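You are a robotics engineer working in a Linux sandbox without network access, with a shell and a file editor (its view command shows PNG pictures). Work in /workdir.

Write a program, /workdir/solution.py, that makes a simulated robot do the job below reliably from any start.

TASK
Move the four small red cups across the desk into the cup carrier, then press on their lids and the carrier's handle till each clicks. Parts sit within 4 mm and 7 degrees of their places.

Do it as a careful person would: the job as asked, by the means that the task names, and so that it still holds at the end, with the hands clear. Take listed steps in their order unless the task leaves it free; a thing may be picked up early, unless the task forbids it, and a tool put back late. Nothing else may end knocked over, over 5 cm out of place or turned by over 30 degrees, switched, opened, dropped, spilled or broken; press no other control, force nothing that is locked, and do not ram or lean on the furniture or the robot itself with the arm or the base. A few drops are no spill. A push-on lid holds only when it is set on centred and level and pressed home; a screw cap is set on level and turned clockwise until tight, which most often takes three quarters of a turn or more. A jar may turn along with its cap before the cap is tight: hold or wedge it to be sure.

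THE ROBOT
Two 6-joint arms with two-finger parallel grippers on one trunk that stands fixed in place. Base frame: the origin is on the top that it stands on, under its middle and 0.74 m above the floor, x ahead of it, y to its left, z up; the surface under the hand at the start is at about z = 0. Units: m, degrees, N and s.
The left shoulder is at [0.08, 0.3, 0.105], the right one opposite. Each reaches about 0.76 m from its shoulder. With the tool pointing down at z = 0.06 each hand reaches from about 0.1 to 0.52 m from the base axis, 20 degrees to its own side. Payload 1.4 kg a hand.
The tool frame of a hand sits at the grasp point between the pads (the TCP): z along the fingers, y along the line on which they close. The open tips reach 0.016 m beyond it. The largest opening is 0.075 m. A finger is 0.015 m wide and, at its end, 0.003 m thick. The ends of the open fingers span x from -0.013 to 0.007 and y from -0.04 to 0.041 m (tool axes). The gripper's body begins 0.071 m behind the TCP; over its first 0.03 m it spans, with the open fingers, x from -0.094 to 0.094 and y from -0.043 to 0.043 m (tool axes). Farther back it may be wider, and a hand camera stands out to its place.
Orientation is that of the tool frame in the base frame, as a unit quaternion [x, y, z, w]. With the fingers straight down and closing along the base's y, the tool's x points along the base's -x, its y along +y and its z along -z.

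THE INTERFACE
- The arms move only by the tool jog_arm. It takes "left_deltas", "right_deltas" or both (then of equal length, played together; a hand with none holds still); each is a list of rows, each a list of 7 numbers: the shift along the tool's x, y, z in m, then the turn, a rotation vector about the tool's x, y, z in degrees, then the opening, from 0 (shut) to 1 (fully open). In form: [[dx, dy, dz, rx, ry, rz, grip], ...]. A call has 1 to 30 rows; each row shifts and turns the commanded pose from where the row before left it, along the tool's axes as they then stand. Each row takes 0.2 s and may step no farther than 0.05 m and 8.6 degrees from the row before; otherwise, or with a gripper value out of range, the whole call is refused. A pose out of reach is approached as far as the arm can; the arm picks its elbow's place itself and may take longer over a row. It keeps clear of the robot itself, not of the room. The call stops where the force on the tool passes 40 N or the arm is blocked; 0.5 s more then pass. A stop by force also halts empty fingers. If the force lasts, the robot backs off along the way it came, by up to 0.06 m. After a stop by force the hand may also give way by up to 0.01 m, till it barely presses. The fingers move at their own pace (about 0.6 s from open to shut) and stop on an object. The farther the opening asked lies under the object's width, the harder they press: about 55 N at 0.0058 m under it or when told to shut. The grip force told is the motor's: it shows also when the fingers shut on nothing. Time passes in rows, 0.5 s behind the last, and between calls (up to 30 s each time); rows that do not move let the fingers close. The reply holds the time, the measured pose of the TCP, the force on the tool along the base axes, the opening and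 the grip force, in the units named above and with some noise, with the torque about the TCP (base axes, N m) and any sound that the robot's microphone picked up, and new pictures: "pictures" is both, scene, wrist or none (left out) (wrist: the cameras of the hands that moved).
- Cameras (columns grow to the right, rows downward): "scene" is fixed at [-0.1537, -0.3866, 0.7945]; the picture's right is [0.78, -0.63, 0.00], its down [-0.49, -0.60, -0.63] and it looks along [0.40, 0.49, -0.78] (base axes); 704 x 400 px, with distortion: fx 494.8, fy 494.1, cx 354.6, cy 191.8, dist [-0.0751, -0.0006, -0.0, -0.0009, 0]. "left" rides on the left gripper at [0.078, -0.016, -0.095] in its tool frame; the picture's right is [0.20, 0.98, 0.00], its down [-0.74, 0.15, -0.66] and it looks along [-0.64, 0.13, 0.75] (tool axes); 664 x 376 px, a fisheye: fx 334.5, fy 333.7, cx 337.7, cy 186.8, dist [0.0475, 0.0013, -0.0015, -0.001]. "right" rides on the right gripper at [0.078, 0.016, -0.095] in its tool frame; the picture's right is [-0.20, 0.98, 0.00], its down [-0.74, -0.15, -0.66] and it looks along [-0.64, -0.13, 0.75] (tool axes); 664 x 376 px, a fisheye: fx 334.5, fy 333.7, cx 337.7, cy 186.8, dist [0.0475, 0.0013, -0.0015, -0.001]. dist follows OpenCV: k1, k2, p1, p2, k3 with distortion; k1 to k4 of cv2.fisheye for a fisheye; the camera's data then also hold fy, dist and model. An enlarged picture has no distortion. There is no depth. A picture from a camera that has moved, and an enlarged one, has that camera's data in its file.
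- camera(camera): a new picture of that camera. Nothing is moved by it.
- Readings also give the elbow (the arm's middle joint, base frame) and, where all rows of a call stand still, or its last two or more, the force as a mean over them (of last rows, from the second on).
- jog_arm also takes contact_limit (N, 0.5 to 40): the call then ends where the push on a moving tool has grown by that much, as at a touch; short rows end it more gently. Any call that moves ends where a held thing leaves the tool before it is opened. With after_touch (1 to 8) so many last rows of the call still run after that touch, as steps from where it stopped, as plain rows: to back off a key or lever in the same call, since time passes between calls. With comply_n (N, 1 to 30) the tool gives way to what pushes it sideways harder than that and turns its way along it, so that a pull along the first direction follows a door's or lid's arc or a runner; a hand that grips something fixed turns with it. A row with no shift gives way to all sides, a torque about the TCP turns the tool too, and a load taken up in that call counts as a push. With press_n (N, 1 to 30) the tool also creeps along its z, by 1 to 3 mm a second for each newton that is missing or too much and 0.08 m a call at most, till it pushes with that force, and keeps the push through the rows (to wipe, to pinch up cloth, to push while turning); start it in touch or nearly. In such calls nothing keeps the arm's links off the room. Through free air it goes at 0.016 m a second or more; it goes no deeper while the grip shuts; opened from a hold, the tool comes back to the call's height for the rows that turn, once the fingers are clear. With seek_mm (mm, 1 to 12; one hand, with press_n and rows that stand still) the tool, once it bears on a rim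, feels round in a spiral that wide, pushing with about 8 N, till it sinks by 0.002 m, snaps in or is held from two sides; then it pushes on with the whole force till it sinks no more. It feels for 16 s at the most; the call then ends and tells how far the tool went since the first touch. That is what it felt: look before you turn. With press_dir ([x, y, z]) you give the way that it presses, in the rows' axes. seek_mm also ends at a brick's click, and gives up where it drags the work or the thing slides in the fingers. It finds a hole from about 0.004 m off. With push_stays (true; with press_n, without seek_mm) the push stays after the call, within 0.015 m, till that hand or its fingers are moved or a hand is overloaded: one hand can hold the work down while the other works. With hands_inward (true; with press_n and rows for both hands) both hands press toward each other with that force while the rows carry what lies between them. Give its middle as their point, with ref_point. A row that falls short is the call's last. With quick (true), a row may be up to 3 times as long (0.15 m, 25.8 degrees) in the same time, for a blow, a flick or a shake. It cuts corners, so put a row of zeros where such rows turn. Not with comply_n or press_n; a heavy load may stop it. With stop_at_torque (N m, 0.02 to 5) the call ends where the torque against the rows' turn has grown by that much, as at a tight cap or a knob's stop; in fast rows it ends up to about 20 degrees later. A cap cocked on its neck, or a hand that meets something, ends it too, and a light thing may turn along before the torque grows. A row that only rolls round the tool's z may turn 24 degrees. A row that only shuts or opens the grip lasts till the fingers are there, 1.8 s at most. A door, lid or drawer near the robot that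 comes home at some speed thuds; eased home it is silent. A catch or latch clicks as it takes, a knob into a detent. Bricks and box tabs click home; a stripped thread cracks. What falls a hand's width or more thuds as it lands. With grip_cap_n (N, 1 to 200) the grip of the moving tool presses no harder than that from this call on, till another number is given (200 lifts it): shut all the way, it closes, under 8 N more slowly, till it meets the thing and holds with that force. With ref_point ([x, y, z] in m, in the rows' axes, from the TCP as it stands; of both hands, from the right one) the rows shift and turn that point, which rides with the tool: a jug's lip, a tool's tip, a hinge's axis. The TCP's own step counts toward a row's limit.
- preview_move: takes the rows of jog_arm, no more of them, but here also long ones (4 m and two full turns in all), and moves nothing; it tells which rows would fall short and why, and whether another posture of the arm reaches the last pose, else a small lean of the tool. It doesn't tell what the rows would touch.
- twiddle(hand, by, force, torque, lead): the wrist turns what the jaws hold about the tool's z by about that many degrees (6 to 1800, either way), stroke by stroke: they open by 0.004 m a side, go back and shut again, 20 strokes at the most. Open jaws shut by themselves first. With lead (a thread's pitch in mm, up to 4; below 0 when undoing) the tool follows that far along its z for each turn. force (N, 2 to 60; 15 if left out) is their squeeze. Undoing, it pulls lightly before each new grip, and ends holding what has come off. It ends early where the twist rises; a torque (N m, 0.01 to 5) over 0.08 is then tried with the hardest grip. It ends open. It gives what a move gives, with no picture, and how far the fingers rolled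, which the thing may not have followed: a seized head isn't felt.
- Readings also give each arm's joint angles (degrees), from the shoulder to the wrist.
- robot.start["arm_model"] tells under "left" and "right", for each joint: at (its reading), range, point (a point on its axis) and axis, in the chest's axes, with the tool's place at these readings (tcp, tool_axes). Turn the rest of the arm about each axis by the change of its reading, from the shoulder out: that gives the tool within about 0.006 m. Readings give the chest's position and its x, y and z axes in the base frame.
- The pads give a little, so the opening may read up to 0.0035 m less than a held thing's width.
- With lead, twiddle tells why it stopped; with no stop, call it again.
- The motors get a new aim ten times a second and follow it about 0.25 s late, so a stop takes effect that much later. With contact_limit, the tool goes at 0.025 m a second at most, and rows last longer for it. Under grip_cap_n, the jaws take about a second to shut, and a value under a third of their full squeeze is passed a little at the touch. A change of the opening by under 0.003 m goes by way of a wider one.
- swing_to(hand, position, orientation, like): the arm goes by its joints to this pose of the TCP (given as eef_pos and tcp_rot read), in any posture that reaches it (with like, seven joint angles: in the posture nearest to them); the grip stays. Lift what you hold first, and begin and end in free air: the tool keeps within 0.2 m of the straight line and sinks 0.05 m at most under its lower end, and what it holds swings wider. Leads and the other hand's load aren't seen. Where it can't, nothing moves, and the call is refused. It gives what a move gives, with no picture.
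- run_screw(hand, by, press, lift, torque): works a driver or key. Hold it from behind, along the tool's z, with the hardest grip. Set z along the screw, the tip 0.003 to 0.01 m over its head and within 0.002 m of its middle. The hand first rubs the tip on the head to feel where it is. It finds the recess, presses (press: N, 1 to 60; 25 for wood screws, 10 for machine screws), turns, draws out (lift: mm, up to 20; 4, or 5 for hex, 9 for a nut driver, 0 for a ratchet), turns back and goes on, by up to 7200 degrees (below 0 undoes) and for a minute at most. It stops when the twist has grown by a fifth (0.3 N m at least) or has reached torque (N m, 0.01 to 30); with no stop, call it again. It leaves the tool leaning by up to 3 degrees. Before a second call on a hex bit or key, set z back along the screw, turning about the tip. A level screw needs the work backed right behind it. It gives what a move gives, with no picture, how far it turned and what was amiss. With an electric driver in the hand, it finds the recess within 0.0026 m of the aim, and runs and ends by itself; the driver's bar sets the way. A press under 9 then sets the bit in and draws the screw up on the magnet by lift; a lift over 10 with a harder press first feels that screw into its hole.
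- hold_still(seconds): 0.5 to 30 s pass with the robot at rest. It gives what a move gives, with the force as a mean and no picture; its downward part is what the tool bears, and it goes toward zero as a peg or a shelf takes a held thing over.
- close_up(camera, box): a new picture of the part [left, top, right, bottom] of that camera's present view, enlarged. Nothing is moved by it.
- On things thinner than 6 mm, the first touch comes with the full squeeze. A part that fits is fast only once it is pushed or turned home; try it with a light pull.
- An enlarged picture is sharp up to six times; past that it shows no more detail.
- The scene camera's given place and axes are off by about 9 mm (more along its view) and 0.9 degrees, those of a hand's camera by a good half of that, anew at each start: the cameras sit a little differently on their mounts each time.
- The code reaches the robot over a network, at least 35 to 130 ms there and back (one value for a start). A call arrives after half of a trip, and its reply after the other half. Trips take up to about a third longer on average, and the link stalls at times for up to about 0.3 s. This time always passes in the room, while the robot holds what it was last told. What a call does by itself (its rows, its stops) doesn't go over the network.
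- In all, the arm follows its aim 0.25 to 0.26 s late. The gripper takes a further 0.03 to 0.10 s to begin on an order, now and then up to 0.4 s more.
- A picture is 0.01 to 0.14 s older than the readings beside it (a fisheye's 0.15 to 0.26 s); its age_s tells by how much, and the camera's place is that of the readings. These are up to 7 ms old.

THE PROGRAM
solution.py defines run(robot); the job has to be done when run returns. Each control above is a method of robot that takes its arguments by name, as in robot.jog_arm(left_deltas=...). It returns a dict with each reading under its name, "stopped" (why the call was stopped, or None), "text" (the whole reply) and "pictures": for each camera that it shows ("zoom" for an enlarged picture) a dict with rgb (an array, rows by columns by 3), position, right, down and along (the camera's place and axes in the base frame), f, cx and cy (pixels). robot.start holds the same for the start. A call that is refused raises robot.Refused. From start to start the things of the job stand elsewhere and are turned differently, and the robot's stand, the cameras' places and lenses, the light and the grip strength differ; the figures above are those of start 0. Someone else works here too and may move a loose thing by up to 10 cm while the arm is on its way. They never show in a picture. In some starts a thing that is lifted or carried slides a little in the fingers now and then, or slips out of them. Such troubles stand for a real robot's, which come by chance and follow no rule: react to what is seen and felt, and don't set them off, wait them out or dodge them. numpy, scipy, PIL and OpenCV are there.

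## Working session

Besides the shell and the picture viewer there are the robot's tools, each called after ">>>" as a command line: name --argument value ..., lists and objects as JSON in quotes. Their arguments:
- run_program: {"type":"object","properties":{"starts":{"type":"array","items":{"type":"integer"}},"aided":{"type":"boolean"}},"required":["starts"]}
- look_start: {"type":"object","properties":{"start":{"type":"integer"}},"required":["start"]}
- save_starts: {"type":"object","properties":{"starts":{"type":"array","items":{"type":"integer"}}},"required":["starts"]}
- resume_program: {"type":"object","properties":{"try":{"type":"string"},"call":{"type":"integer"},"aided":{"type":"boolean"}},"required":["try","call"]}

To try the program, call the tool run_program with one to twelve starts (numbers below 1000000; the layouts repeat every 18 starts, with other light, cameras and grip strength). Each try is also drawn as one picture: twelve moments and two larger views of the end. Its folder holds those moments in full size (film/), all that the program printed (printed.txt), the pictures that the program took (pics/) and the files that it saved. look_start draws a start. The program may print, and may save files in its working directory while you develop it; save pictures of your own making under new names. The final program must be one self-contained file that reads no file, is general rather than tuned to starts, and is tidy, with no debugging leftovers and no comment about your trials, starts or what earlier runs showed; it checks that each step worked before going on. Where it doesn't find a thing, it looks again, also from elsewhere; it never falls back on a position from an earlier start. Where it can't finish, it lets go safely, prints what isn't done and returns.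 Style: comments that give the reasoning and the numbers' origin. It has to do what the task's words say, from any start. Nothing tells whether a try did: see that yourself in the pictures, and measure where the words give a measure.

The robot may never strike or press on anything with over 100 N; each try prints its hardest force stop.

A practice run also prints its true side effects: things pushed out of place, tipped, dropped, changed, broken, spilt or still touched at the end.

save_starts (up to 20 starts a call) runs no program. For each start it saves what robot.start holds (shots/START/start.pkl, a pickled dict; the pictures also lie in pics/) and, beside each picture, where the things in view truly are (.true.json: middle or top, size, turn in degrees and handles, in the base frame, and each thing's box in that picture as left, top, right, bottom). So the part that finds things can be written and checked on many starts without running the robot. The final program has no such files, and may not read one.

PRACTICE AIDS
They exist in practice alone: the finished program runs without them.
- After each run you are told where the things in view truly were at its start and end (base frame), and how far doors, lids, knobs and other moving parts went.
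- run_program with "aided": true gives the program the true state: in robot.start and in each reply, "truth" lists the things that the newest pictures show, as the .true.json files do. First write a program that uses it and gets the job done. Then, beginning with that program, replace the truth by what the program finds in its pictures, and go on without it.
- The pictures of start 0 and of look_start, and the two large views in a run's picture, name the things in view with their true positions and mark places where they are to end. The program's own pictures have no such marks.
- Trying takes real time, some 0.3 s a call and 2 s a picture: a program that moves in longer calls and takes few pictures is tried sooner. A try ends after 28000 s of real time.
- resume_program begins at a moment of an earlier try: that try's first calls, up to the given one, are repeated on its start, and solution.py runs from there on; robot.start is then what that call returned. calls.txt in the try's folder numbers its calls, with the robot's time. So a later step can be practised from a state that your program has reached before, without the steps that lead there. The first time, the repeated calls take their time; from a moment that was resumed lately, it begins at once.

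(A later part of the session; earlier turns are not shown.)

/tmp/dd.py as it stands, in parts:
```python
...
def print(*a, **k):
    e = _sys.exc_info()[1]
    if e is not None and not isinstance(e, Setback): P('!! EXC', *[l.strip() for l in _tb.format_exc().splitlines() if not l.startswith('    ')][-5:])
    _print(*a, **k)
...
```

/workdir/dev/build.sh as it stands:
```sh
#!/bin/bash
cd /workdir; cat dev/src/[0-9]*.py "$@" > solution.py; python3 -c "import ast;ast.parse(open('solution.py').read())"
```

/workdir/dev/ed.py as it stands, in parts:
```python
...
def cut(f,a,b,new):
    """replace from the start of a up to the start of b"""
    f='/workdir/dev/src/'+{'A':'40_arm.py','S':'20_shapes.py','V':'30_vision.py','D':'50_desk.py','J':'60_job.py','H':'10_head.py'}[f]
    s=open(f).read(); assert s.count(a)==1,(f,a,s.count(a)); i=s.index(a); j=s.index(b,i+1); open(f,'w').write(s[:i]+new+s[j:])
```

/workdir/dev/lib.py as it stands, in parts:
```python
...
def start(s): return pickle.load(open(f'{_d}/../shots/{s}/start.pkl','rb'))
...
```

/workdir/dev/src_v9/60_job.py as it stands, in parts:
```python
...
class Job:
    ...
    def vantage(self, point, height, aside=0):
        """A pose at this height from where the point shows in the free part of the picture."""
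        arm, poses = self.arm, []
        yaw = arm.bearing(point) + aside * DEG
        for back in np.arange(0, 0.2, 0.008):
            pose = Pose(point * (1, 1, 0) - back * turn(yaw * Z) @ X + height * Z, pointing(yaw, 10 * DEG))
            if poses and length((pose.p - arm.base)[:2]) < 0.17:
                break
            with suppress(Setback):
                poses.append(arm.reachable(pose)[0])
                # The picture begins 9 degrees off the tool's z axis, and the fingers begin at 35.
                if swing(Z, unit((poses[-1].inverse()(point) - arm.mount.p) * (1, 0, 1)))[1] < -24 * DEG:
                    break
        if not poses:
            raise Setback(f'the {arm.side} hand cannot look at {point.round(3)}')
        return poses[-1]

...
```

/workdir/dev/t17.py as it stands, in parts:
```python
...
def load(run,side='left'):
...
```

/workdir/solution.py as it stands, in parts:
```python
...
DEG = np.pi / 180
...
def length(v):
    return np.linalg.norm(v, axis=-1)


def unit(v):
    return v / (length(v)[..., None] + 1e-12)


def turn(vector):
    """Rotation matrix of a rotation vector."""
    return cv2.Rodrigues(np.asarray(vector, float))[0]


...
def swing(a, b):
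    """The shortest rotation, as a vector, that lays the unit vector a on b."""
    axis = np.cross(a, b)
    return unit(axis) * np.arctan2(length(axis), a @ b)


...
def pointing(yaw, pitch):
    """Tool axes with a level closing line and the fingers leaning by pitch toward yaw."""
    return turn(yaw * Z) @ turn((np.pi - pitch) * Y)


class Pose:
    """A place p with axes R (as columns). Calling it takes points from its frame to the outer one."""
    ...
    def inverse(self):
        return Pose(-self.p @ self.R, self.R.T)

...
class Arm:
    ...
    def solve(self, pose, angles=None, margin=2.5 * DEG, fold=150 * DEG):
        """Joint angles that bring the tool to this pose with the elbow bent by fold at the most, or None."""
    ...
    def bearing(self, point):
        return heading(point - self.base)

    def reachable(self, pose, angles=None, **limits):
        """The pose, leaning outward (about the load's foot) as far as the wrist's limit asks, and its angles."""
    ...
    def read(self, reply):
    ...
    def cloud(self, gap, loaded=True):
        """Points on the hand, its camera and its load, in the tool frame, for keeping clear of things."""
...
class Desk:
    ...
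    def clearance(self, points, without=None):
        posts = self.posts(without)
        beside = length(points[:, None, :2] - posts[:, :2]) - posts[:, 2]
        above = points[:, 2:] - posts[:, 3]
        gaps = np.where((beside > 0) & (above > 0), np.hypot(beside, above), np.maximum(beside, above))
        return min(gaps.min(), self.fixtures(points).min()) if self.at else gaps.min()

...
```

```bash
cd /workdir/runs/035_start1013; ls pics | grep png | tr '\n' ' ' | head -c 3000; echo; cat /workdir/dev/mont.py; cat /workdir/dev/lib.py; cat /workdir/dev/debug.py
```

```text
000_left.png 000_right.png 000_scene.png 007_left.png 011_left.png 014_left.png 015_left.png 016_left.png 019_left.png 022_left.png 023_zoom.png 027_left.png 031_left.png 033_left.png 035_left.png 040_left.png 043_left.png 045_left.png 047_left.png 050_left.png 052_left.png 057_left.png 060_left.png 064_left.png 067_left.png 070_left.png 071_zoom.png 074_left.png 075_zoom.png 078_left.png 079_zoom.png 082_left.png 083_zoom.png 088_right.png 091_right.png 095_right.png 096_right.png 097_right.png 100_right.png 102_right.png 105_right.png 106_zoom.png 108_right.png 109_zoom.png 112_right.png 113_zoom.png 118_left.png 119_zoom.png 122_left.png 123_zoom.png 127_left.png 128_zoom.png 132_left.png 135_left.png 138_left.png 140_left.png 143_left.png 144_zoom.png 146_left.png 147_zoom.png 150_left.png 151_zoom.png 153_left.png 154_zoom.png 158_right.png 159_zoom.png 161_right.png 162_zoom.png 165_right.png 166_zoom.png 171_left.png 172_zoom.png 174_left.png 175_zoom.png 179_left.png 180_zoom.png 182_left.png 186_left.png 189_left.png 192_left.png 196_left.png 198_left.png 201_left.png 203_left.png 205_left.png 210_left.png 212_left.png 215_left.png 217_left.png 219_left.png 223_left.png 225_left.png 227_left.png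 229_left.png 232_left.png 236_left.png 238_left.png 241_left.png 243_left.png 245_left.png 246_zoom.png 249_left.png 250_zoom.png 252_left.png 253_zoom.png 256_left.png 257_zoom.png 260_right.png 261_zoom.png 263_right.png 264_zoom.png 267_right.png 268_zoom.png 272_left.png 273_zoom.png 276_left.png 277_zoom.png 280_left.png 281_zoom.png 283_left.png 287_left.png 289_left.png 291_left.png 295_left.png 297_left.png 300_left.png 302_left.png 304_left.png 308_left.png 311_right.png 315_right.png 317_right.png 319_right.png 324_right.png 326_right.png 328_right.png 331_right.png 337_right.png 342_left.png 345_left.png 348_left.png 351_left.png 356_left.png 358_left.png 360_left.png 366_left.png 368_left.png 371_left.png 373_left.png 376_left.png 381_left.png 383_left.png 385_left.png 391_left.png 394_right.png 397_right.png 399_right.png 401_right.png 407_right.png 409_right.png 411_right.png 417_right.png 420_left.png 423_left.png 425_left.png 428_left.png 433_left.png 435_left.png 441_left.png 443_left.png 445_left.png 453_left.png 455_left.png 457_left.png 
import cv2, numpy as np, json, pickle
for k in range(3):
    ims=[cv2.cvtColor(pickle.load(open(f'shots/{s}/start.pkl','rb'))['pictures']['scene']['rgb'],cv2.COLOR_RGB2BGR) for s in range(6*k,6*k+6)]
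    for i,im in enumerate(ims): cv2.putText(im,str(6*k+i),(10,30),0,1,(0,255,255),2)
    cv2.imwrite(f'dev/m{k}.png',np.vstack([np.hstack(ims[2*i:2*i+2]) for i in range(3)]))
for s in range(18):
    T={}
    for c in ['scene','left','right']:
        for t in json.load(open(f'shots/{s}/pics/000_{c}.true.json'))['things']:
            T[(t['name'],tuple(t['centre']))]=t
    d=pickle.load(open(f'shots/{s}/start.pkl','rb'))
    print(s, d['pictures']['scene']['position'], d['left_eef_pos'], d['right_eef_pos'])
    for n in ['small red cup','small black lid','carrier handle']:
        print('  ',n,[(t['centre'],t['tilt'])+((t['yaw'],) if 'han' in n else ()) for t in T.values() if t['name']==n])
    print('  ',set(t['name'] for t in T.values())-{'small red cup','small black lid','carrier handle'})
import glob,os,pickle,json,time
_d=os.path.dirname(os.path.abspath(__file__))
exec(''.join(open(f).read() for f in sorted(glob.glob(_d+'/src/[0-9]*.py'))))
np.set_printoptions(precision=1,suppress=True,linewidth=200)
def png(f):
    d=json.load(open(f[:-4]+'.json')); d['rgb']=cv2.imread(f)[...,::-1].copy(); return d
def start(s): return pickle.load(open(f'{_d}/../shots/{s}/start.pkl','rb'))
def truth(s,name):
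    T={}
    for c in ['scene','left','right']:
        for t in json.load(open(f'{_d}/../shots/{s}/pics/000_{c}.true.json'))['things']: T[(t['name'],tuple(t['centre']))]=t
    return [t for t in T.values() if name in t['name']]
def overlay(view,items,k=2):
    im=cv2.resize(view.rgb[...,::-1],None,fx=k,fy=k,interpolation=cv2.INTER_CUBIC).clip(0,255)
    im=(255*(im/255.)**0.65).astype(np.uint8)
    h=cv2.resize(view.cues[...,HIDDEN].astype(np.uint8),None,fx=k,fy=k,interpolation=cv2.INTER_NEAREST)
    cv2.drawContours(im,cv2.findContours(h,cv2.RETR_LIST,cv2.CHAIN_APPROX_SIMPLE)[0],-1,(255,0,255),1)
    for shape,pose in items:
        P,N,C=view.outline(shape,pose); off,sc,found,shown=view.edges(P,N,C,2)
        for u,o,f,s in zip(view.pixels(P),off,found,shown):
            if s and np.abs(u).max()<1e4: cv2.circle(im,tuple(int(v) for v in ((u+0.5)*k-0.5)*8),9,(0,255,0) if f and abs(o)<1 else (0,255,255),-1,cv2.LINE_AA,3)
    return im
def rundir(n): n=str(n).split(":")+["*"]; return glob.glob(f"{_d}/../runs/{int(n[0]):03d}_start{n[1]}")[0]
def views(n):
    out={}
    for v in pickle.load(open(rundir(n)+'/views.pkl','rb')):
        if v['n'] in out:
            out[v['n']].fits+=[(f[0],Pose(f[1],f[2]),Pose(f[5],f[6])) for f in v['fits']]; continue
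        V=View(dict(v['pic'],rgb=cv2.imdecode(v['jpg'],1)),Pose(v['p'],v['R'])); V.mask=np.unpackbits(v['hidden'])[:V.rgb[...,0].size].reshape(V.rgb.shape[:2])
        V.fits=[(f[0],Pose(f[1],f[2]),Pose(f[5],f[6])) for f in v['fits']]; out[v['n']]=V
    return out
def calls(n): return pickle.load(open(rundir(n)+'/calls.pkl','rb'))
class Rob:
    def __init__(s,n): s.start=dict(calls(n)[0],pictures=start(0)['pictures'])


# ---- development wrapper ----
import pickle as _pk, traceback as _tb, sys as _sys, time as _time
_f = open('log.txt', 'w'); _V = []; _N = [0]; _JOB = []; _CALLS = []
def _fmt(x): return str(np.round(x, 1).tolist()).replace(' ', '') if isinstance(x, np.ndarray) else str(x)
def P(*a): print(*map(_fmt, a), file=_f, flush=True)
def _who(n=2):
    out = []; f = _sys._getframe(n)
    while f and len(out) < 2:
        nm = f.f_code.co_name
        if nm[0] not in '_<' and nm not in ('jog', 'snapshot', 'run', 'wait', 'best'): out.append(nm)
        f = f.f_back
    return '<'.join(out)
class _Proxy:
    def __init__(s, r): s._r = r; s.start = r.start; s.Refused = r.Refused
    def __getattr__(s, name):
        def _call(**k):
            r = getattr(s._r, name)(**k); _N[0] += 1; _CALLS.append((name, k, {a: b for a, b in r.items() if a != 'pictures'}))
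            side = 'right' if 'right_deltas' in k or k.get('camera') == 'right' else 'left'
            extra = [l for l in r['text'].split('\n') if l and not l.startswith(('left_', 'right_', 'chest', 'time', 'left joints', 'right joints'))]
            if name == 'jog_arm':
                P(f'#{_N[0]}', r['time'], side[0], _who(), f'n{len(k[side + "_deltas"])}', np.array(r[side + '_eef_pos']) * 1e3, 'F', np.array(r[side + '_contact_force']), 'gap %.1f %.0fN' % (r[side + '_finger_gap'] * 1e3, r[side + '_gripper_force']),
                  *[f'{a}={b}' for a, b in k.items() if not a.endswith(('deltas', 'dir'))], r['stopped'] or '', *extra)
            elif name not in ('camera', 'close_up'): P(f'#{_N[0]}', name, *extra)
            return r
        return _call
_vi = View.__init__
def _init(s, picture, pose):
    _vi(s, picture, pose); s.n = _N[0]; s.pic = picture; s.fits = []; _flush(); _V.append(s)
View.__init__ = _init
_fit = View.fit
def _myfit(s, shape, guess, spread, search=0.0, axes=np.eye(3)):
    p = _fit(s, shape, guess, spread, search, axes); w = _who()
    if not w.startswith('find') or p.support > shape.support:
        P(f'   v{s.n}', w, getattr(shape, 'name', 0) or (f'held{shape.scale[1]:.3f}' if hasattr(shape, 'scale') else 'fingers'), p.p * 1e3, 'd', (p.p - guess.p) * 1e3, 'tilt', swing(Z, p.R[:, 2])[:2] / DEG, 'yaw %.1f' % (heading(p.R[:, 0]) / DEG), 'sup %.2f/%.2f seen %.2f' % (p.support, p.merit, p.seen), 'sd', p.spread[:3] * 1e3)
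        Pn, Nn, Cn = s.outline(shape, p); off, sc, found, shown = s.edges(Pn, Nn, Cn, 2)
        s.fits.append((type(shape).__name__, p.p, p.R, s.pixels(Pn)[shown], (found & (np.abs(off) < 1))[shown], guess.p, guess.R))
    return p
View.fit = _myfit
_DUMP = []
def _flush():
    while _V:
        v = _V.pop(0)
        if not v.fits and (not v.n or v.pic is _JOB[0].robot.start['pictures']['scene']): continue
        _DUMP.append(dict(n=v.n, pic={k: x for k, x in v.pic.items() if k != 'rgb'}, jpg=cv2.imencode('.png', v.pic['rgb'])[1], p=v.pose.p, R=v.pose.R, fits=v.fits, hidden=np.packbits(v.cues[..., HIDDEN] > 0)))
_mv = Arm.move
def _move(s, *c, **k):
    _mv(s, *c, **k); e = c[-1]
    _f.seek(_f.tell() - 1); P(' err', (s.pose.p - e.p) * 1e3, 'rot', turn_vector(s.pose.R @ e.R.T) / DEG, *(['off', _JOB[0].offset() * 1e3] if s.load and length(_JOB[0].offset()) < 0.05 else []))
Arm.move = _move
_nd = Arm.nudge
def _nudge(s, e, J):
    _nd(s, e, J); _f.seek(_f.tell() - 1); P(' e', length(e[:2]).round(1), length(e).round(1), 'went', s.went / DEG)
Arm.nudge = _nudge
def _sb(s, *a):
    Exception.__init__(s, *a)
    if _who().split('<')[0] != 'reachable' or 'route' not in _who(): P('!!', *a, _who())
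Setback.__init__ = _sb
_ji = Job.__init__
def _jinit(s, robot): _ji(s, robot); _JOB.append(s)
Job.__init__ = _jinit
_run = run
def run(robot):
    t = _time.process_time()
    try: _run(_Proxy(robot))
    except BaseException: P(*[l.strip() for l in _tb.format_exc().splitlines() if not l.startswith('    ')][-5:]); print(_tb.format_exc().splitlines()[-1])
    finally:
        _flush(); _pk.dump(_DUMP, open('views.pkl', 'wb')); _pk.dump(({a: b for a, b in robot.start.items() if a != 'pictures'}, _CALLS), open('calls.pkl', 'wb'))
        for a in (_JOB[0].left, _JOB[0].right): P(a.side, 'bend', a.bend / DEG, 'offset', a.offset * 1e3, 'mount', a.mount.p * 1e3, 'clicks', a.clicks, 'fric', a.friction)
        P('cpu', round(_time.process_time() - t), 'calls', _N[0])
_print = print
def print(*a, **k):
    e = _sys.exc_info()[1]
    if e is not None and not isinstance(e, Setback): P('!! EXC', *[l.strip() for l in _tb.format_exc().splitlines() if not l.startswith('    ')][-5:])
    _print(*a, **k)
```

```bash
cd /workdir/runs/035_start1013/pics; python3 - <<'E'
import cv2,numpy as np
n=['011_left','014_left','060_left','067_left','132_left','135_left','138_left','238_left','283_left','287_left','289_left','291_left']
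ims=[]
for f in n:
    im=cv2.imread(f+'.png'); im=cv2.resize(im,None,fx=0.8,fy=0.8,interpolation=cv2.INTER_AREA); cv2.putText(im,f,(5,20),0,0.6,(0,255,255),2); ims.append(im)
cv2.imwrite('/workdir/dev/a.png',np.vstack([np.hstack(ims[i:i+3]) for i in range(0,12,3)]))
E
```

```text
(no output)
```

View /workdir/dev/a.png

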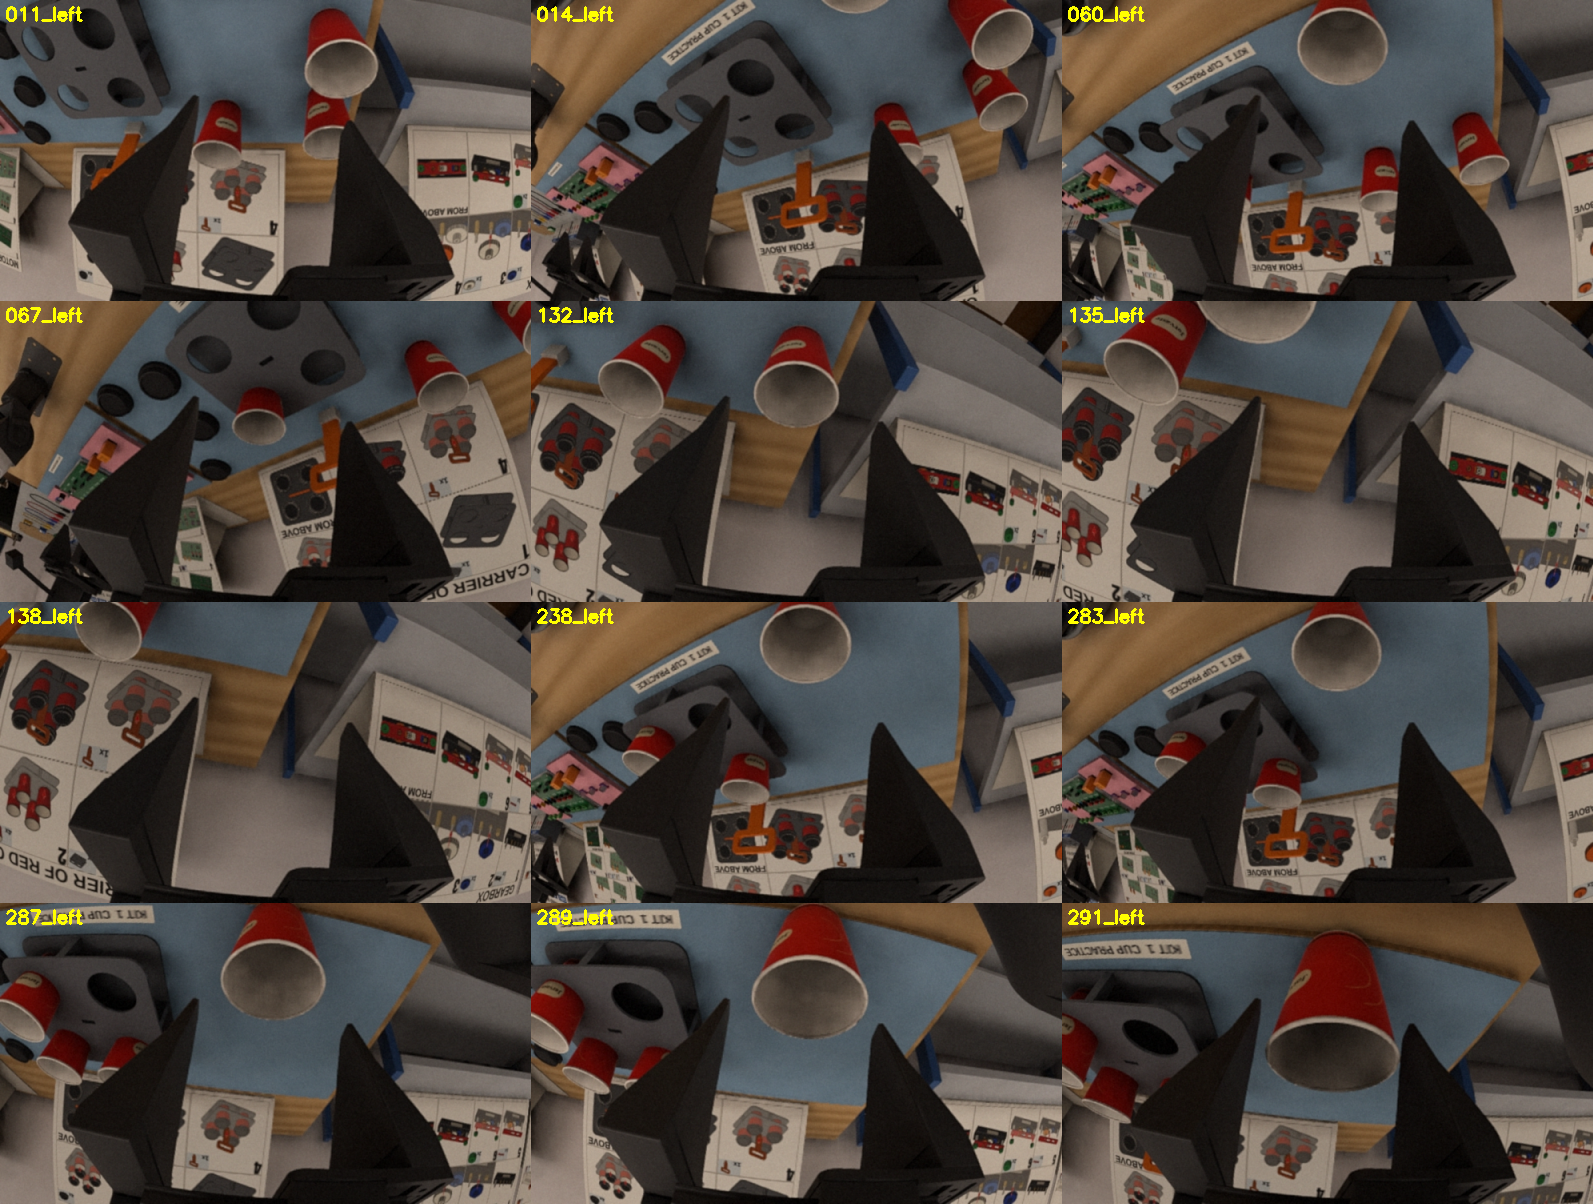

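```bash
cd /workdir/runs/035_start1013/pics; python3 - <<'E'
import cv2,numpy as np,json
n=['128_zoom','144_zoom','140_left','143_left']
ims=[]
for f in n:
    im=cv2.imread(f+'.png'); im=cv2.resize(im,(700,420),interpolation=cv2.INTER_AREA); cv2.putText(im,f,(5,20),0,0.6,(0,255,255),2); ims.append(im)
cv2.imwrite('/workdir/dev/a.png',np.vstack([np.hstack(ims[i:i+2]) for i in range(0,4,2)]))
for f in ['060','132','135','138','140','182','186','189','192']:
    d=json.load(open(f+'_left.json')); print(f,np.round(d['position'],3),np.round(d['along'],2))
E
```

```text
060 [0.09  0.264 0.243] [ 0.69 -0.28 -0.66]
132 [0.249 0.294 0.231] [ 0.7   0.21 -0.68]
135 [0.265 0.292 0.202] [ 0.77  0.22 -0.6 ]
138 [0.267 0.292 0.249] [ 0.77  0.22 -0.6 ]
140 [0.157 0.168 0.286] [ 0.6  -0.49 -0.64]
182 [0.194 0.264 0.23 ] [ 0.74  0.06 -0.68]
186 [0.213 0.26  0.203] [ 0.79  0.05 -0.61]
189 [0.215 0.257 0.181] [ 0.79  0.06 -0.62]
192 [0.213 0.26  0.147] [ 0.79  0.04 -0.62]
```

View /workdir/dev/a.png

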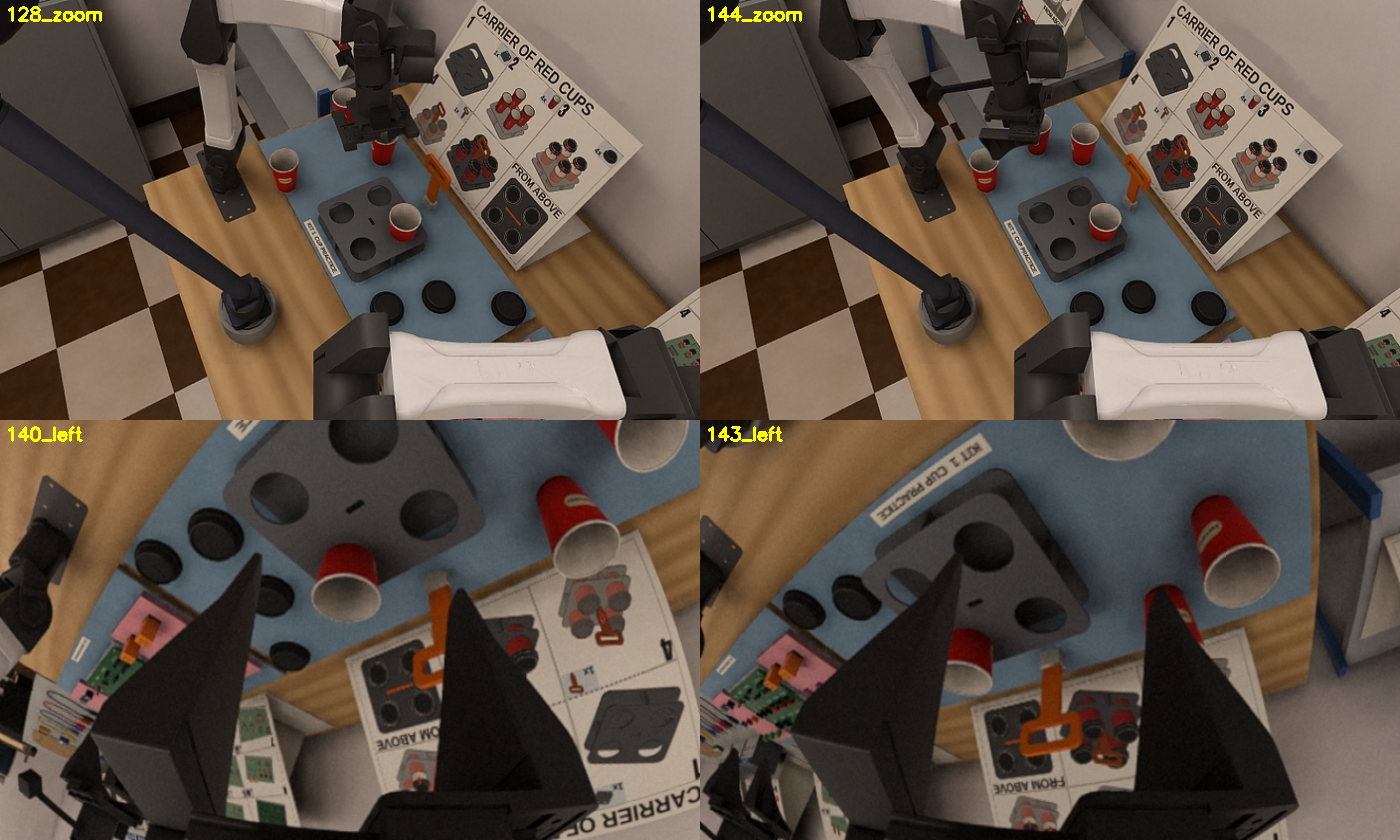

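```bash
cd /workdir/runs; for r in 035_start1016 035_start1018 035_start1019 033_start1000 033_start1004; do echo $r; python3 - $r <<'E'
import sys,glob,json,numpy as np
r=sys.argv[1]
out=[]
for f in sorted(glob.glob(r+'/pics/*_left.json'))[:52]:
    d=json.load(open(f)); p=d['position']; out.append(f"{f.split('/')[-1][:3]}:{p[0]*1e3:.0f},{p[1]*1e3:.0f},{p[2]*1e3:.0f}")
print(' '.join(out))
E
done
```

```text
035_start1016
000:320,279,211 007:147,313,260 011:141,272,259 014:117,231,261 015:117,231,261 016:118,230,261 019:236,198,260 022:116,75,262 027:147,298,228 031:147,298,260 034:172,168,286 037:138,269,226 041:164,265,202 043:164,265,182 045:164,267,149 050:163,267,176 053:250,79,212 056:249,77,193 058:250,76,190 062:250,75,189 064:252,76,172 066:252,77,154 071:253,77,202 074:93,268,242 078:65,223,205 080:64,224,182 082:63,223,150 087:63,224,176 089:182,91,213 092:180,91,194 095:180,90,189 099:181,91,188 102:182,91,176 104:182,91,156 108:183,92,201 111:254,237,229 114:270,233,202 116:273,232,182 118:272,233,149 123:271,233,175 125:238,148,211 128:238,149,190 131:237,149,176 133:236,150,153 137:237,149,201 140:302,288,228 143:322,289,203 145:324,290,180 147:322,290,148 152:323,291,174 154:166,168,210 156:165,165,191
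035_start1018
000:322,279,211 007:148,312,260 011:140,270,262 014:118,230,258 015:118,230,258 016:119,230,259 019:249,200,261 022:136,70,262 027:161,253,226 031:162,253,258 034:165,147,287 037:126,242,228 041:110,213,198 043:111,212,181 045:110,212,146 050:110,212,173 053:239,67,209 056:235,62,194 058:237,60,177 061:231,68,143 066:232,68,192 069:102,282,243 073:116,232,199 075:118,232,177 077:117,232,145 082:118,233,172 086:169,79,214 089:166,78,195 095:166,77,188 097:166,77,188 103:167,78,187 106:164,79,188 108:166,77,178 110:164,76,156 115:164,74,198 117:239,280,225 121:260,274,202 123:264,274,176 125:263,274,147 130:263,274,171 132:228,136,213 135:228,137,191 137:230,136,187 140:228,135,173 142:227,135,154 146:228,135,196 149:266,213,227 152:285,203,201 154:287,200,179 156:288,204,147 161:287,205,170 163:156,153,212
035_start1019
000:320,279,211 007:145,314,260 011:143,268,259 014:115,232,259 015:115,232,259 016:115,232,259 019:279,191,261 022:176,54,261 027:131,271,239 031:143,242,201 033:144,245,181 035:141,244,149 040:142,243,175 043:278,62,208 045:279,59,191 050:281,58,187 054:279,60,187 057:281,62,175 059:281,63,151 064:282,64,203 067:224,247,224 070:234,244,200 073:237,244,181 075:235,244,147 080:237,244,173 082:272,129,210 085:275,134,192 090:276,134,185 093:274,133,173 095:274,132,154 100:274,132,196 102:316,210,228 106:316,210,258 108:200,141,286 111:272,265,224 114:285,262,200 116:286,264,178 119:286,264,149 123:286,265,174 126:204,73,212 128:204,73,196 131:208,74,188 133:208,76,189 135:208,74,177 138:206,73,154 142:206,74,201 145:379,305,227 148:390,306,199 150:391,306,181 152:392,306,150 157:391,305,170 159:196,144,214
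033_start1000
000:321,279,210 007:145,313,261 011:144,270,259 014:117,230,259 015:117,230,259 016:117,230,259 019:249,206,261 022:127,71,260 027:148,255,225 030:177,248,200 033:178,245,179 035:177,247,147 040:177,248,173 043:238,63,210 049:234,62,192 053:234,60,188 056:236,62,177 058:237,62,156 063:238,62,196 066:95,278,230 070:91,278,252 073:158,150,287 076:141,287,225 079:152,260,198 082:154,262,178 084:153,261,146 089:154,261,170 091:165,80,210 094:164,79,195 096:164,77,187 098:164,76,175 100:163,77,156 105:164,76,199 108:232,276,226 111:261,275,200 113:264,273,179 116:263,273,146 120:265,273,169 123:229,136,211 125:229,134,191 127:229,134,172 129:228,134,152 134:228,133,196 136:257,213,225 140:286,205,202 142:287,201,177 144:287,202,147 148:289,202,172 151:155,154,213 153:155,151,193 155:158,152,177 157:155,152,155
033_start1004
000:322,279,211 007:146,314,261 011:145,270,260 014:117,231,260 015:117,231,260 016:117,231,260 019:268,214,260 022:181,79,261 027:128,290,237 031:142,242,202 033:144,242,182 035:143,242,148 040:142,241,175 043:274,105,205 045:275,102,191 048:278,102,186 051:279,104,172 053:279,106,151 058:280,106,198 061:215,306,223 065:264,258,203 067:266,260,180 069:265,260,147 074:266,260,174 077:269,171,208 079:272,171,189 081:272,172,170 084:272,171,149 088:274,171,200 091:208,256,221 094:206,256,256 097:197,170,286 100:292,232,220 103:312,228,201 105:314,229,178 108:312,228,145 112:313,228,172 115:196,114,208 117:200,116,193 121:200,117,186 123:199,116,176 126:199,115,153 130:200,114,199 133:320,302,222 136:344,298,201 138:345,302,177 140:344,304,145 145:345,304,170 147:187,181,207 151:189,184,186 154:189,184,183 156:189,183,171
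```

```bash
cd /workdir/runs; python3 - <<'E'
import cv2,numpy as np
n=[('035_start1016','011'),('035_start1016','027'),('035_start1016','074'),('035_start1018','011'),('035_start1018','027'),('035_start1018','069'),('035_start1019','011'),('035_start1019','102'),('033_start1000','066'),('033_start1004','011'),('033_start1004','091'),('033_start1004','027')]
ims=[]
for r,f in n:
    im=cv2.imread(f'{r}/pics/{f}_left.png'); im=cv2.resize(im,None,fx=0.7,fy=0.7,interpolation=cv2.INTER_AREA); cv2.putText(im,r[-4:]+' '+f,(5,250),0,0.6,(0,255,255),2); ims.append(im)
cv2.imwrite('/workdir/dev/a.png',np.vstack([np.hstack(ims[i:i+3]) for i in range(0,12,3)]))
E
```

```text
(no output)
```

View /workdir/dev/a.png

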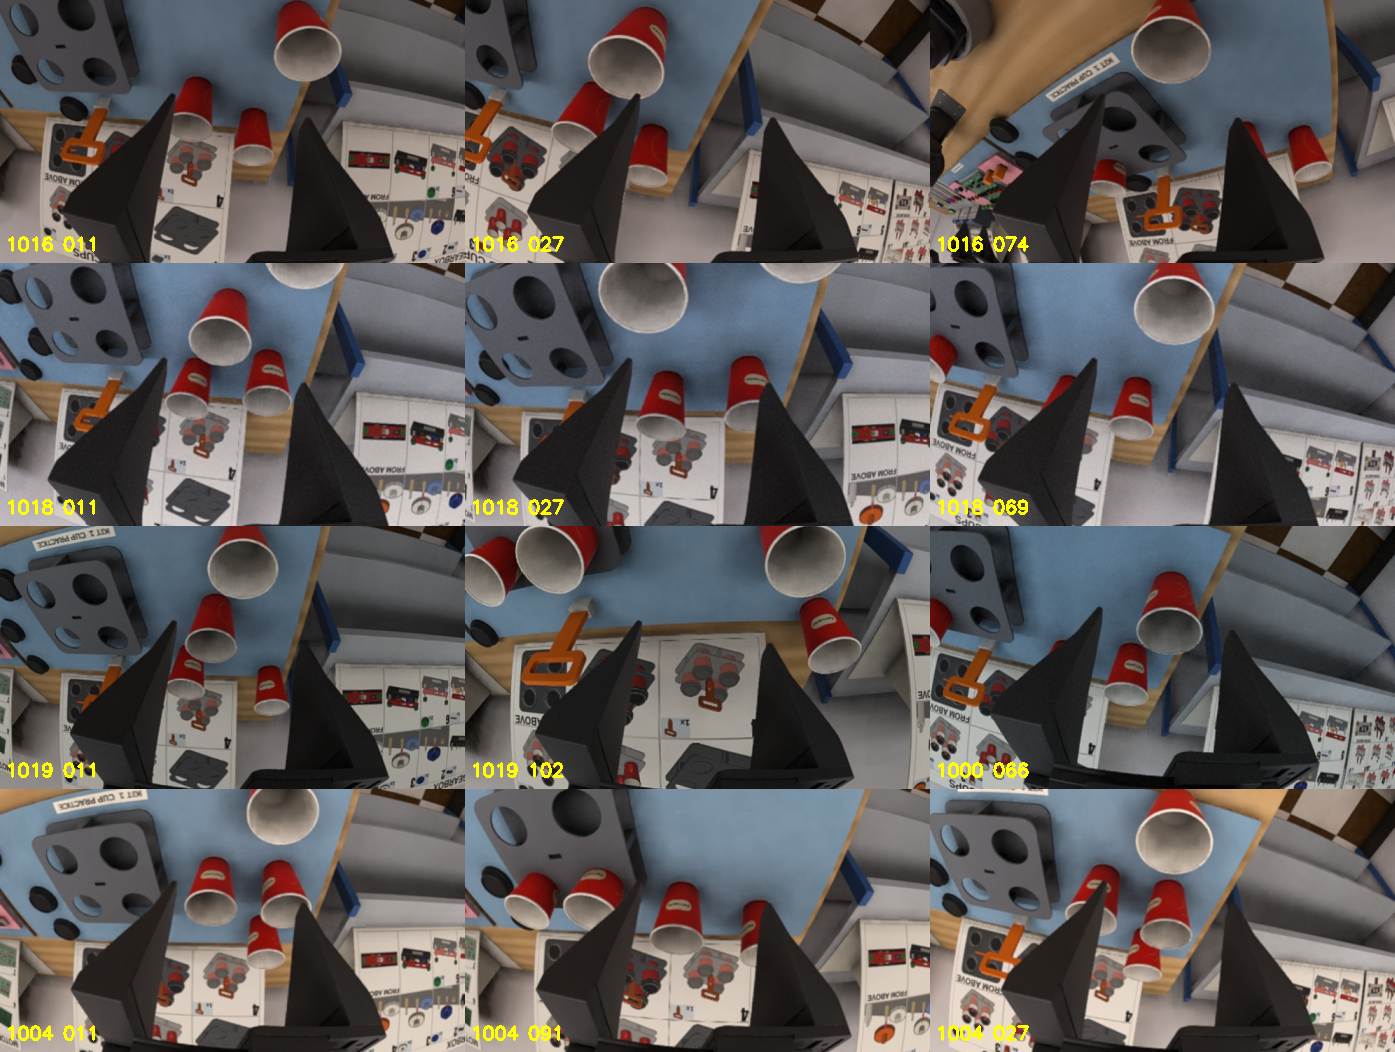

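```bash
cd /workdir/dev; cp /workdir/solution.py final_035.py; python3 - <<'E'
from ed import *
cut('J','''        arm, poses = self.arm, []
        yaw = arm.bearing(point) + aside * DEG''','''                # The picture begins 9 degrees''','''        arm, poses = self.arm, []
        yaw = arm.bearing(point) + aside * DEG
        # The hand backs off from the point, but the arm folds no closer than 0.17 m; there it leans less instead.
        places = point * (1, 1, 0) + height * Z - np.outer(np.arange(0, 0.2, 0.008), turn(yaw * Z) @ X)
        places = [place for place in places if length((place - arm.base)[:2]) > 0.17] or places[:1]
        for place, pitch in [(place, 10) for place in places] + [(places[-1], 5), (places[-1], 0)]:
            with suppress(Setback):
                poses.append(arm.reachable(Pose(place, pointing(yaw, pitch * DEG)))[0])
''')
E
grep -n "def vantage" -A 18 src/60_job.py
cat > t35.py <<'E'
from lib import *
import types
old={}; exec(open('final_035.py').read(),old)
class R: start=start(0)
J=Job(R); O=old['Job'](R)
for side in ('left','right'):
  for name,z,h in (('cup',0.048,0.146),('lid',0.018,0.086),('handle',0.07,0.19),('carrier',0.075,0.21)):
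    for r in (0.10,0.12,0.15,0.18,0.2,0.25,0.35,0.45,0.5):
        out=[]
        for j in (O,J):
            j.arm=a=getattr(j,side); s=-1 if side=='left' else 1
            p=a.base+r*turn(s*35*DEG*Z)@X+z*Z
            try:
                for level in np.arange(h,max(h,0.18)+0.01,0.015):
                    v=j.vantage(p,level)
                    if j.desk.clearance(v(a.cloud(a.gap)))>0.015: break
                ang=-swing(Z,unit((v.inverse()(p)-a.mount.p)*(1,0,1)))[1]/DEG
                q=a.solve(v)/DEG
                out.append(f'r{length((v.p-a.base)[:2]):.3f} z{v.p[2]:.3f} pitch {np.arccos(-v.R[2,2])/DEG:4.1f} off {ang:4.1f} elbow {q[2]:.0f} clear {j.desk.clearance(v(a.cloud(a.gap))):.3f}')
            except Exception as e: out.append(str(e))
        if out[0]!=out[1] and side=='left': print(name,r,'|',out[0],'|',out[1])
E
python3 t35.py
```

```text
134:    def vantage(self, point, height, aside=0):
135-        """A pose at this height from where the point shows in the free part of the picture."""
136-        arm, poses = self.arm, []
137-        yaw = arm.bearing(point) + aside * DEG
138-        # The hand backs off from the point, but the arm folds no closer than 0.17 m; there it leans less instead.
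139-        places = point * (1, 1, 0) + height * Z - np.outer(np.arange(0, 0.2, 0.008), turn(yaw * Z) @ X)
140-        places = [place for place in places if length((place - arm.base)[:2]) > 0.17] or places[:1]
141-        for place, pitch in [(place, 10) for place in places] + [(places[-1], 5), (places[-1], 0)]:
142-            with suppress(Setback):
143-                poses.append(arm.reachable(Pose(place, pointing(yaw, pitch * DEG)))[0])
144-                # The picture begins 9 degrees off the tool's z axis, and the fingers begin at 35.
145-                if swing(Z, unit((poses[-1].inverse()(point) - arm.mount.p) * (1, 0, 1)))[1] < -24 * DEG:
146-                    break
147-        if not poses:
148-            raise Setback(f'the {arm.side} hand cannot look at {point.round(3)}')
149-        return poses[-1]
150-
151-    def look_at(self, point, height, aside=0):
152-        """The view of a point from this height, or from as much higher as keeps the hand 0.015 m clear."""
cup 0.1 | r0.100 z0.161 pitch 13.0 off 14.3 elbow 121 clear 0.021 | r0.100 z0.146 pitch  6.0 off 19.3 elbow 122 clear 0.019
cup 0.12 | r0.120 z0.161 pitch 10.0 off 15.7 elbow 118 clear 0.027 | r0.120 z0.146 pitch  0.0 off 21.9 elbow 118 clear 0.030
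cup 0.15 | r0.150 z0.161 pitch 10.0 off 15.7 elbow 115 clear 0.027 | r0.150 z0.146 pitch  0.0 off 21.9 elbow 114 clear 0.030
cup 0.18 | r0.172 z0.146 pitch 10.0 off 19.6 elbow 116 clear 0.018 | r0.172 z0.146 pitch  0.0 off 24.0 elbow 111 clear 0.040
cup 0.2 | r0.176 z0.146 pitch 10.0 off 23.3 elbow 116 clear 0.021 | r0.176 z0.146 pitch  5.0 off 25.6 elbow 113 clear 0.032
lid 0.1 | r0.100 z0.161 pitch 13.0 off 11.0 elbow 121 clear 0.021 | r0.100 z0.146 pitch  6.0 off 16.1 elbow 122 clear 0.019
lid 0.12 | r0.120 z0.161 pitch 10.0 off 12.6 elbow 118 clear 0.027 | r0.120 z0.146 pitch  0.0 off 19.2 elbow 118 clear 0.030
lid 0.15 | r0.150 z0.161 pitch 10.0 off 12.6 elbow 115 clear 0.027 | r0.150 z0.131 pitch  0.0 off 20.5 elbow 118 clear 0.016
lid 0.18 | r0.172 z0.146 pitch 10.0 off 15.9 elbow 116 clear 0.018 | r0.172 z0.101 pitch  0.0 off 25.7 elbow 121 clear 0.026
handle 0.1 | r0.100 z0.190 pitch 25.0 off  7.5 elbow 117 clear 0.026 | r0.100 z0.190 pitch 24.0 off  8.0 elbow 116 clear 0.028
handle 0.12 | r0.120 z0.190 pitch 19.0 off 10.5 elbow 114 clear 0.038 | r0.120 z0.190 pitch 18.0 off 11.0 elbow 113 clear 0.040
handle 0.15 | r0.150 z0.190 pitch 13.0 off 13.5 elbow 108 clear 0.050 | r0.150 z0.190 pitch 12.0 off 14.0 elbow 108 clear 0.052
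handle 0.18 | r0.172 z0.190 pitch 10.0 off 16.8 elbow 104 clear 0.058 | r0.172 z0.190 pitch  9.0 off 17.3 elbow 104 clear 0.060
handle 0.2 | r0.176 z0.190 pitch 10.0 off 20.3 elbow 104 clear 0.059 | r0.176 z0.190 pitch  9.0 off 20.8 elbow 103 clear 0.061
carrier 0.1 | r0.100 z0.210 pitch 31.0 off  2.2 elbow 113 clear 0.033 | r0.100 z0.210 pitch 31.5 off  2.0 elbow 113 clear 0.032
carrier 0.12 | r0.120 z0.210 pitch 25.0 off  5.4 elbow 110 clear 0.046 | r0.120 z0.210 pitch 25.5 off  5.2 elbow 111 clear 0.045
carrier 0.15 | r0.150 z0.210 pitch 19.0 off  8.6 elbow 106 clear 0.058 | r0.150 z0.210 pitch 18.0 off  9.2 elbow 105 clear 0.060
carrier 0.18 | r0.172 z0.210 pitch 16.0 off 12.0 elbow 102 clear 0.065 | r0.172 z0.210 pitch 15.0 off 12.5 elbow 101 clear 0.067
carrier 0.2 | r0.176 z0.210 pitch 14.5 off 16.2 elbow 101 clear 0.068 | r0.176 z0.210 pitch 15.0 off 15.9 elbow 101 clear 0.067
```

```bash
cd /workdir/dev; ./build.sh; awk 'length>120' /workdir/solution.py | wc -l; python3 -c "
for s in [1013,1024,1025,1026,1027,1028,1029,1031,1034,1036,1037,1040]: print(s,s%18,end='; ')"
```

```text
0
1013 5; 1024 16; 1025 17; 1026 0; 1027 1; 1028 2; 1029 3; 1031 5; 1034 8; 1036 10; 1037 11; 1040 14; 
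```

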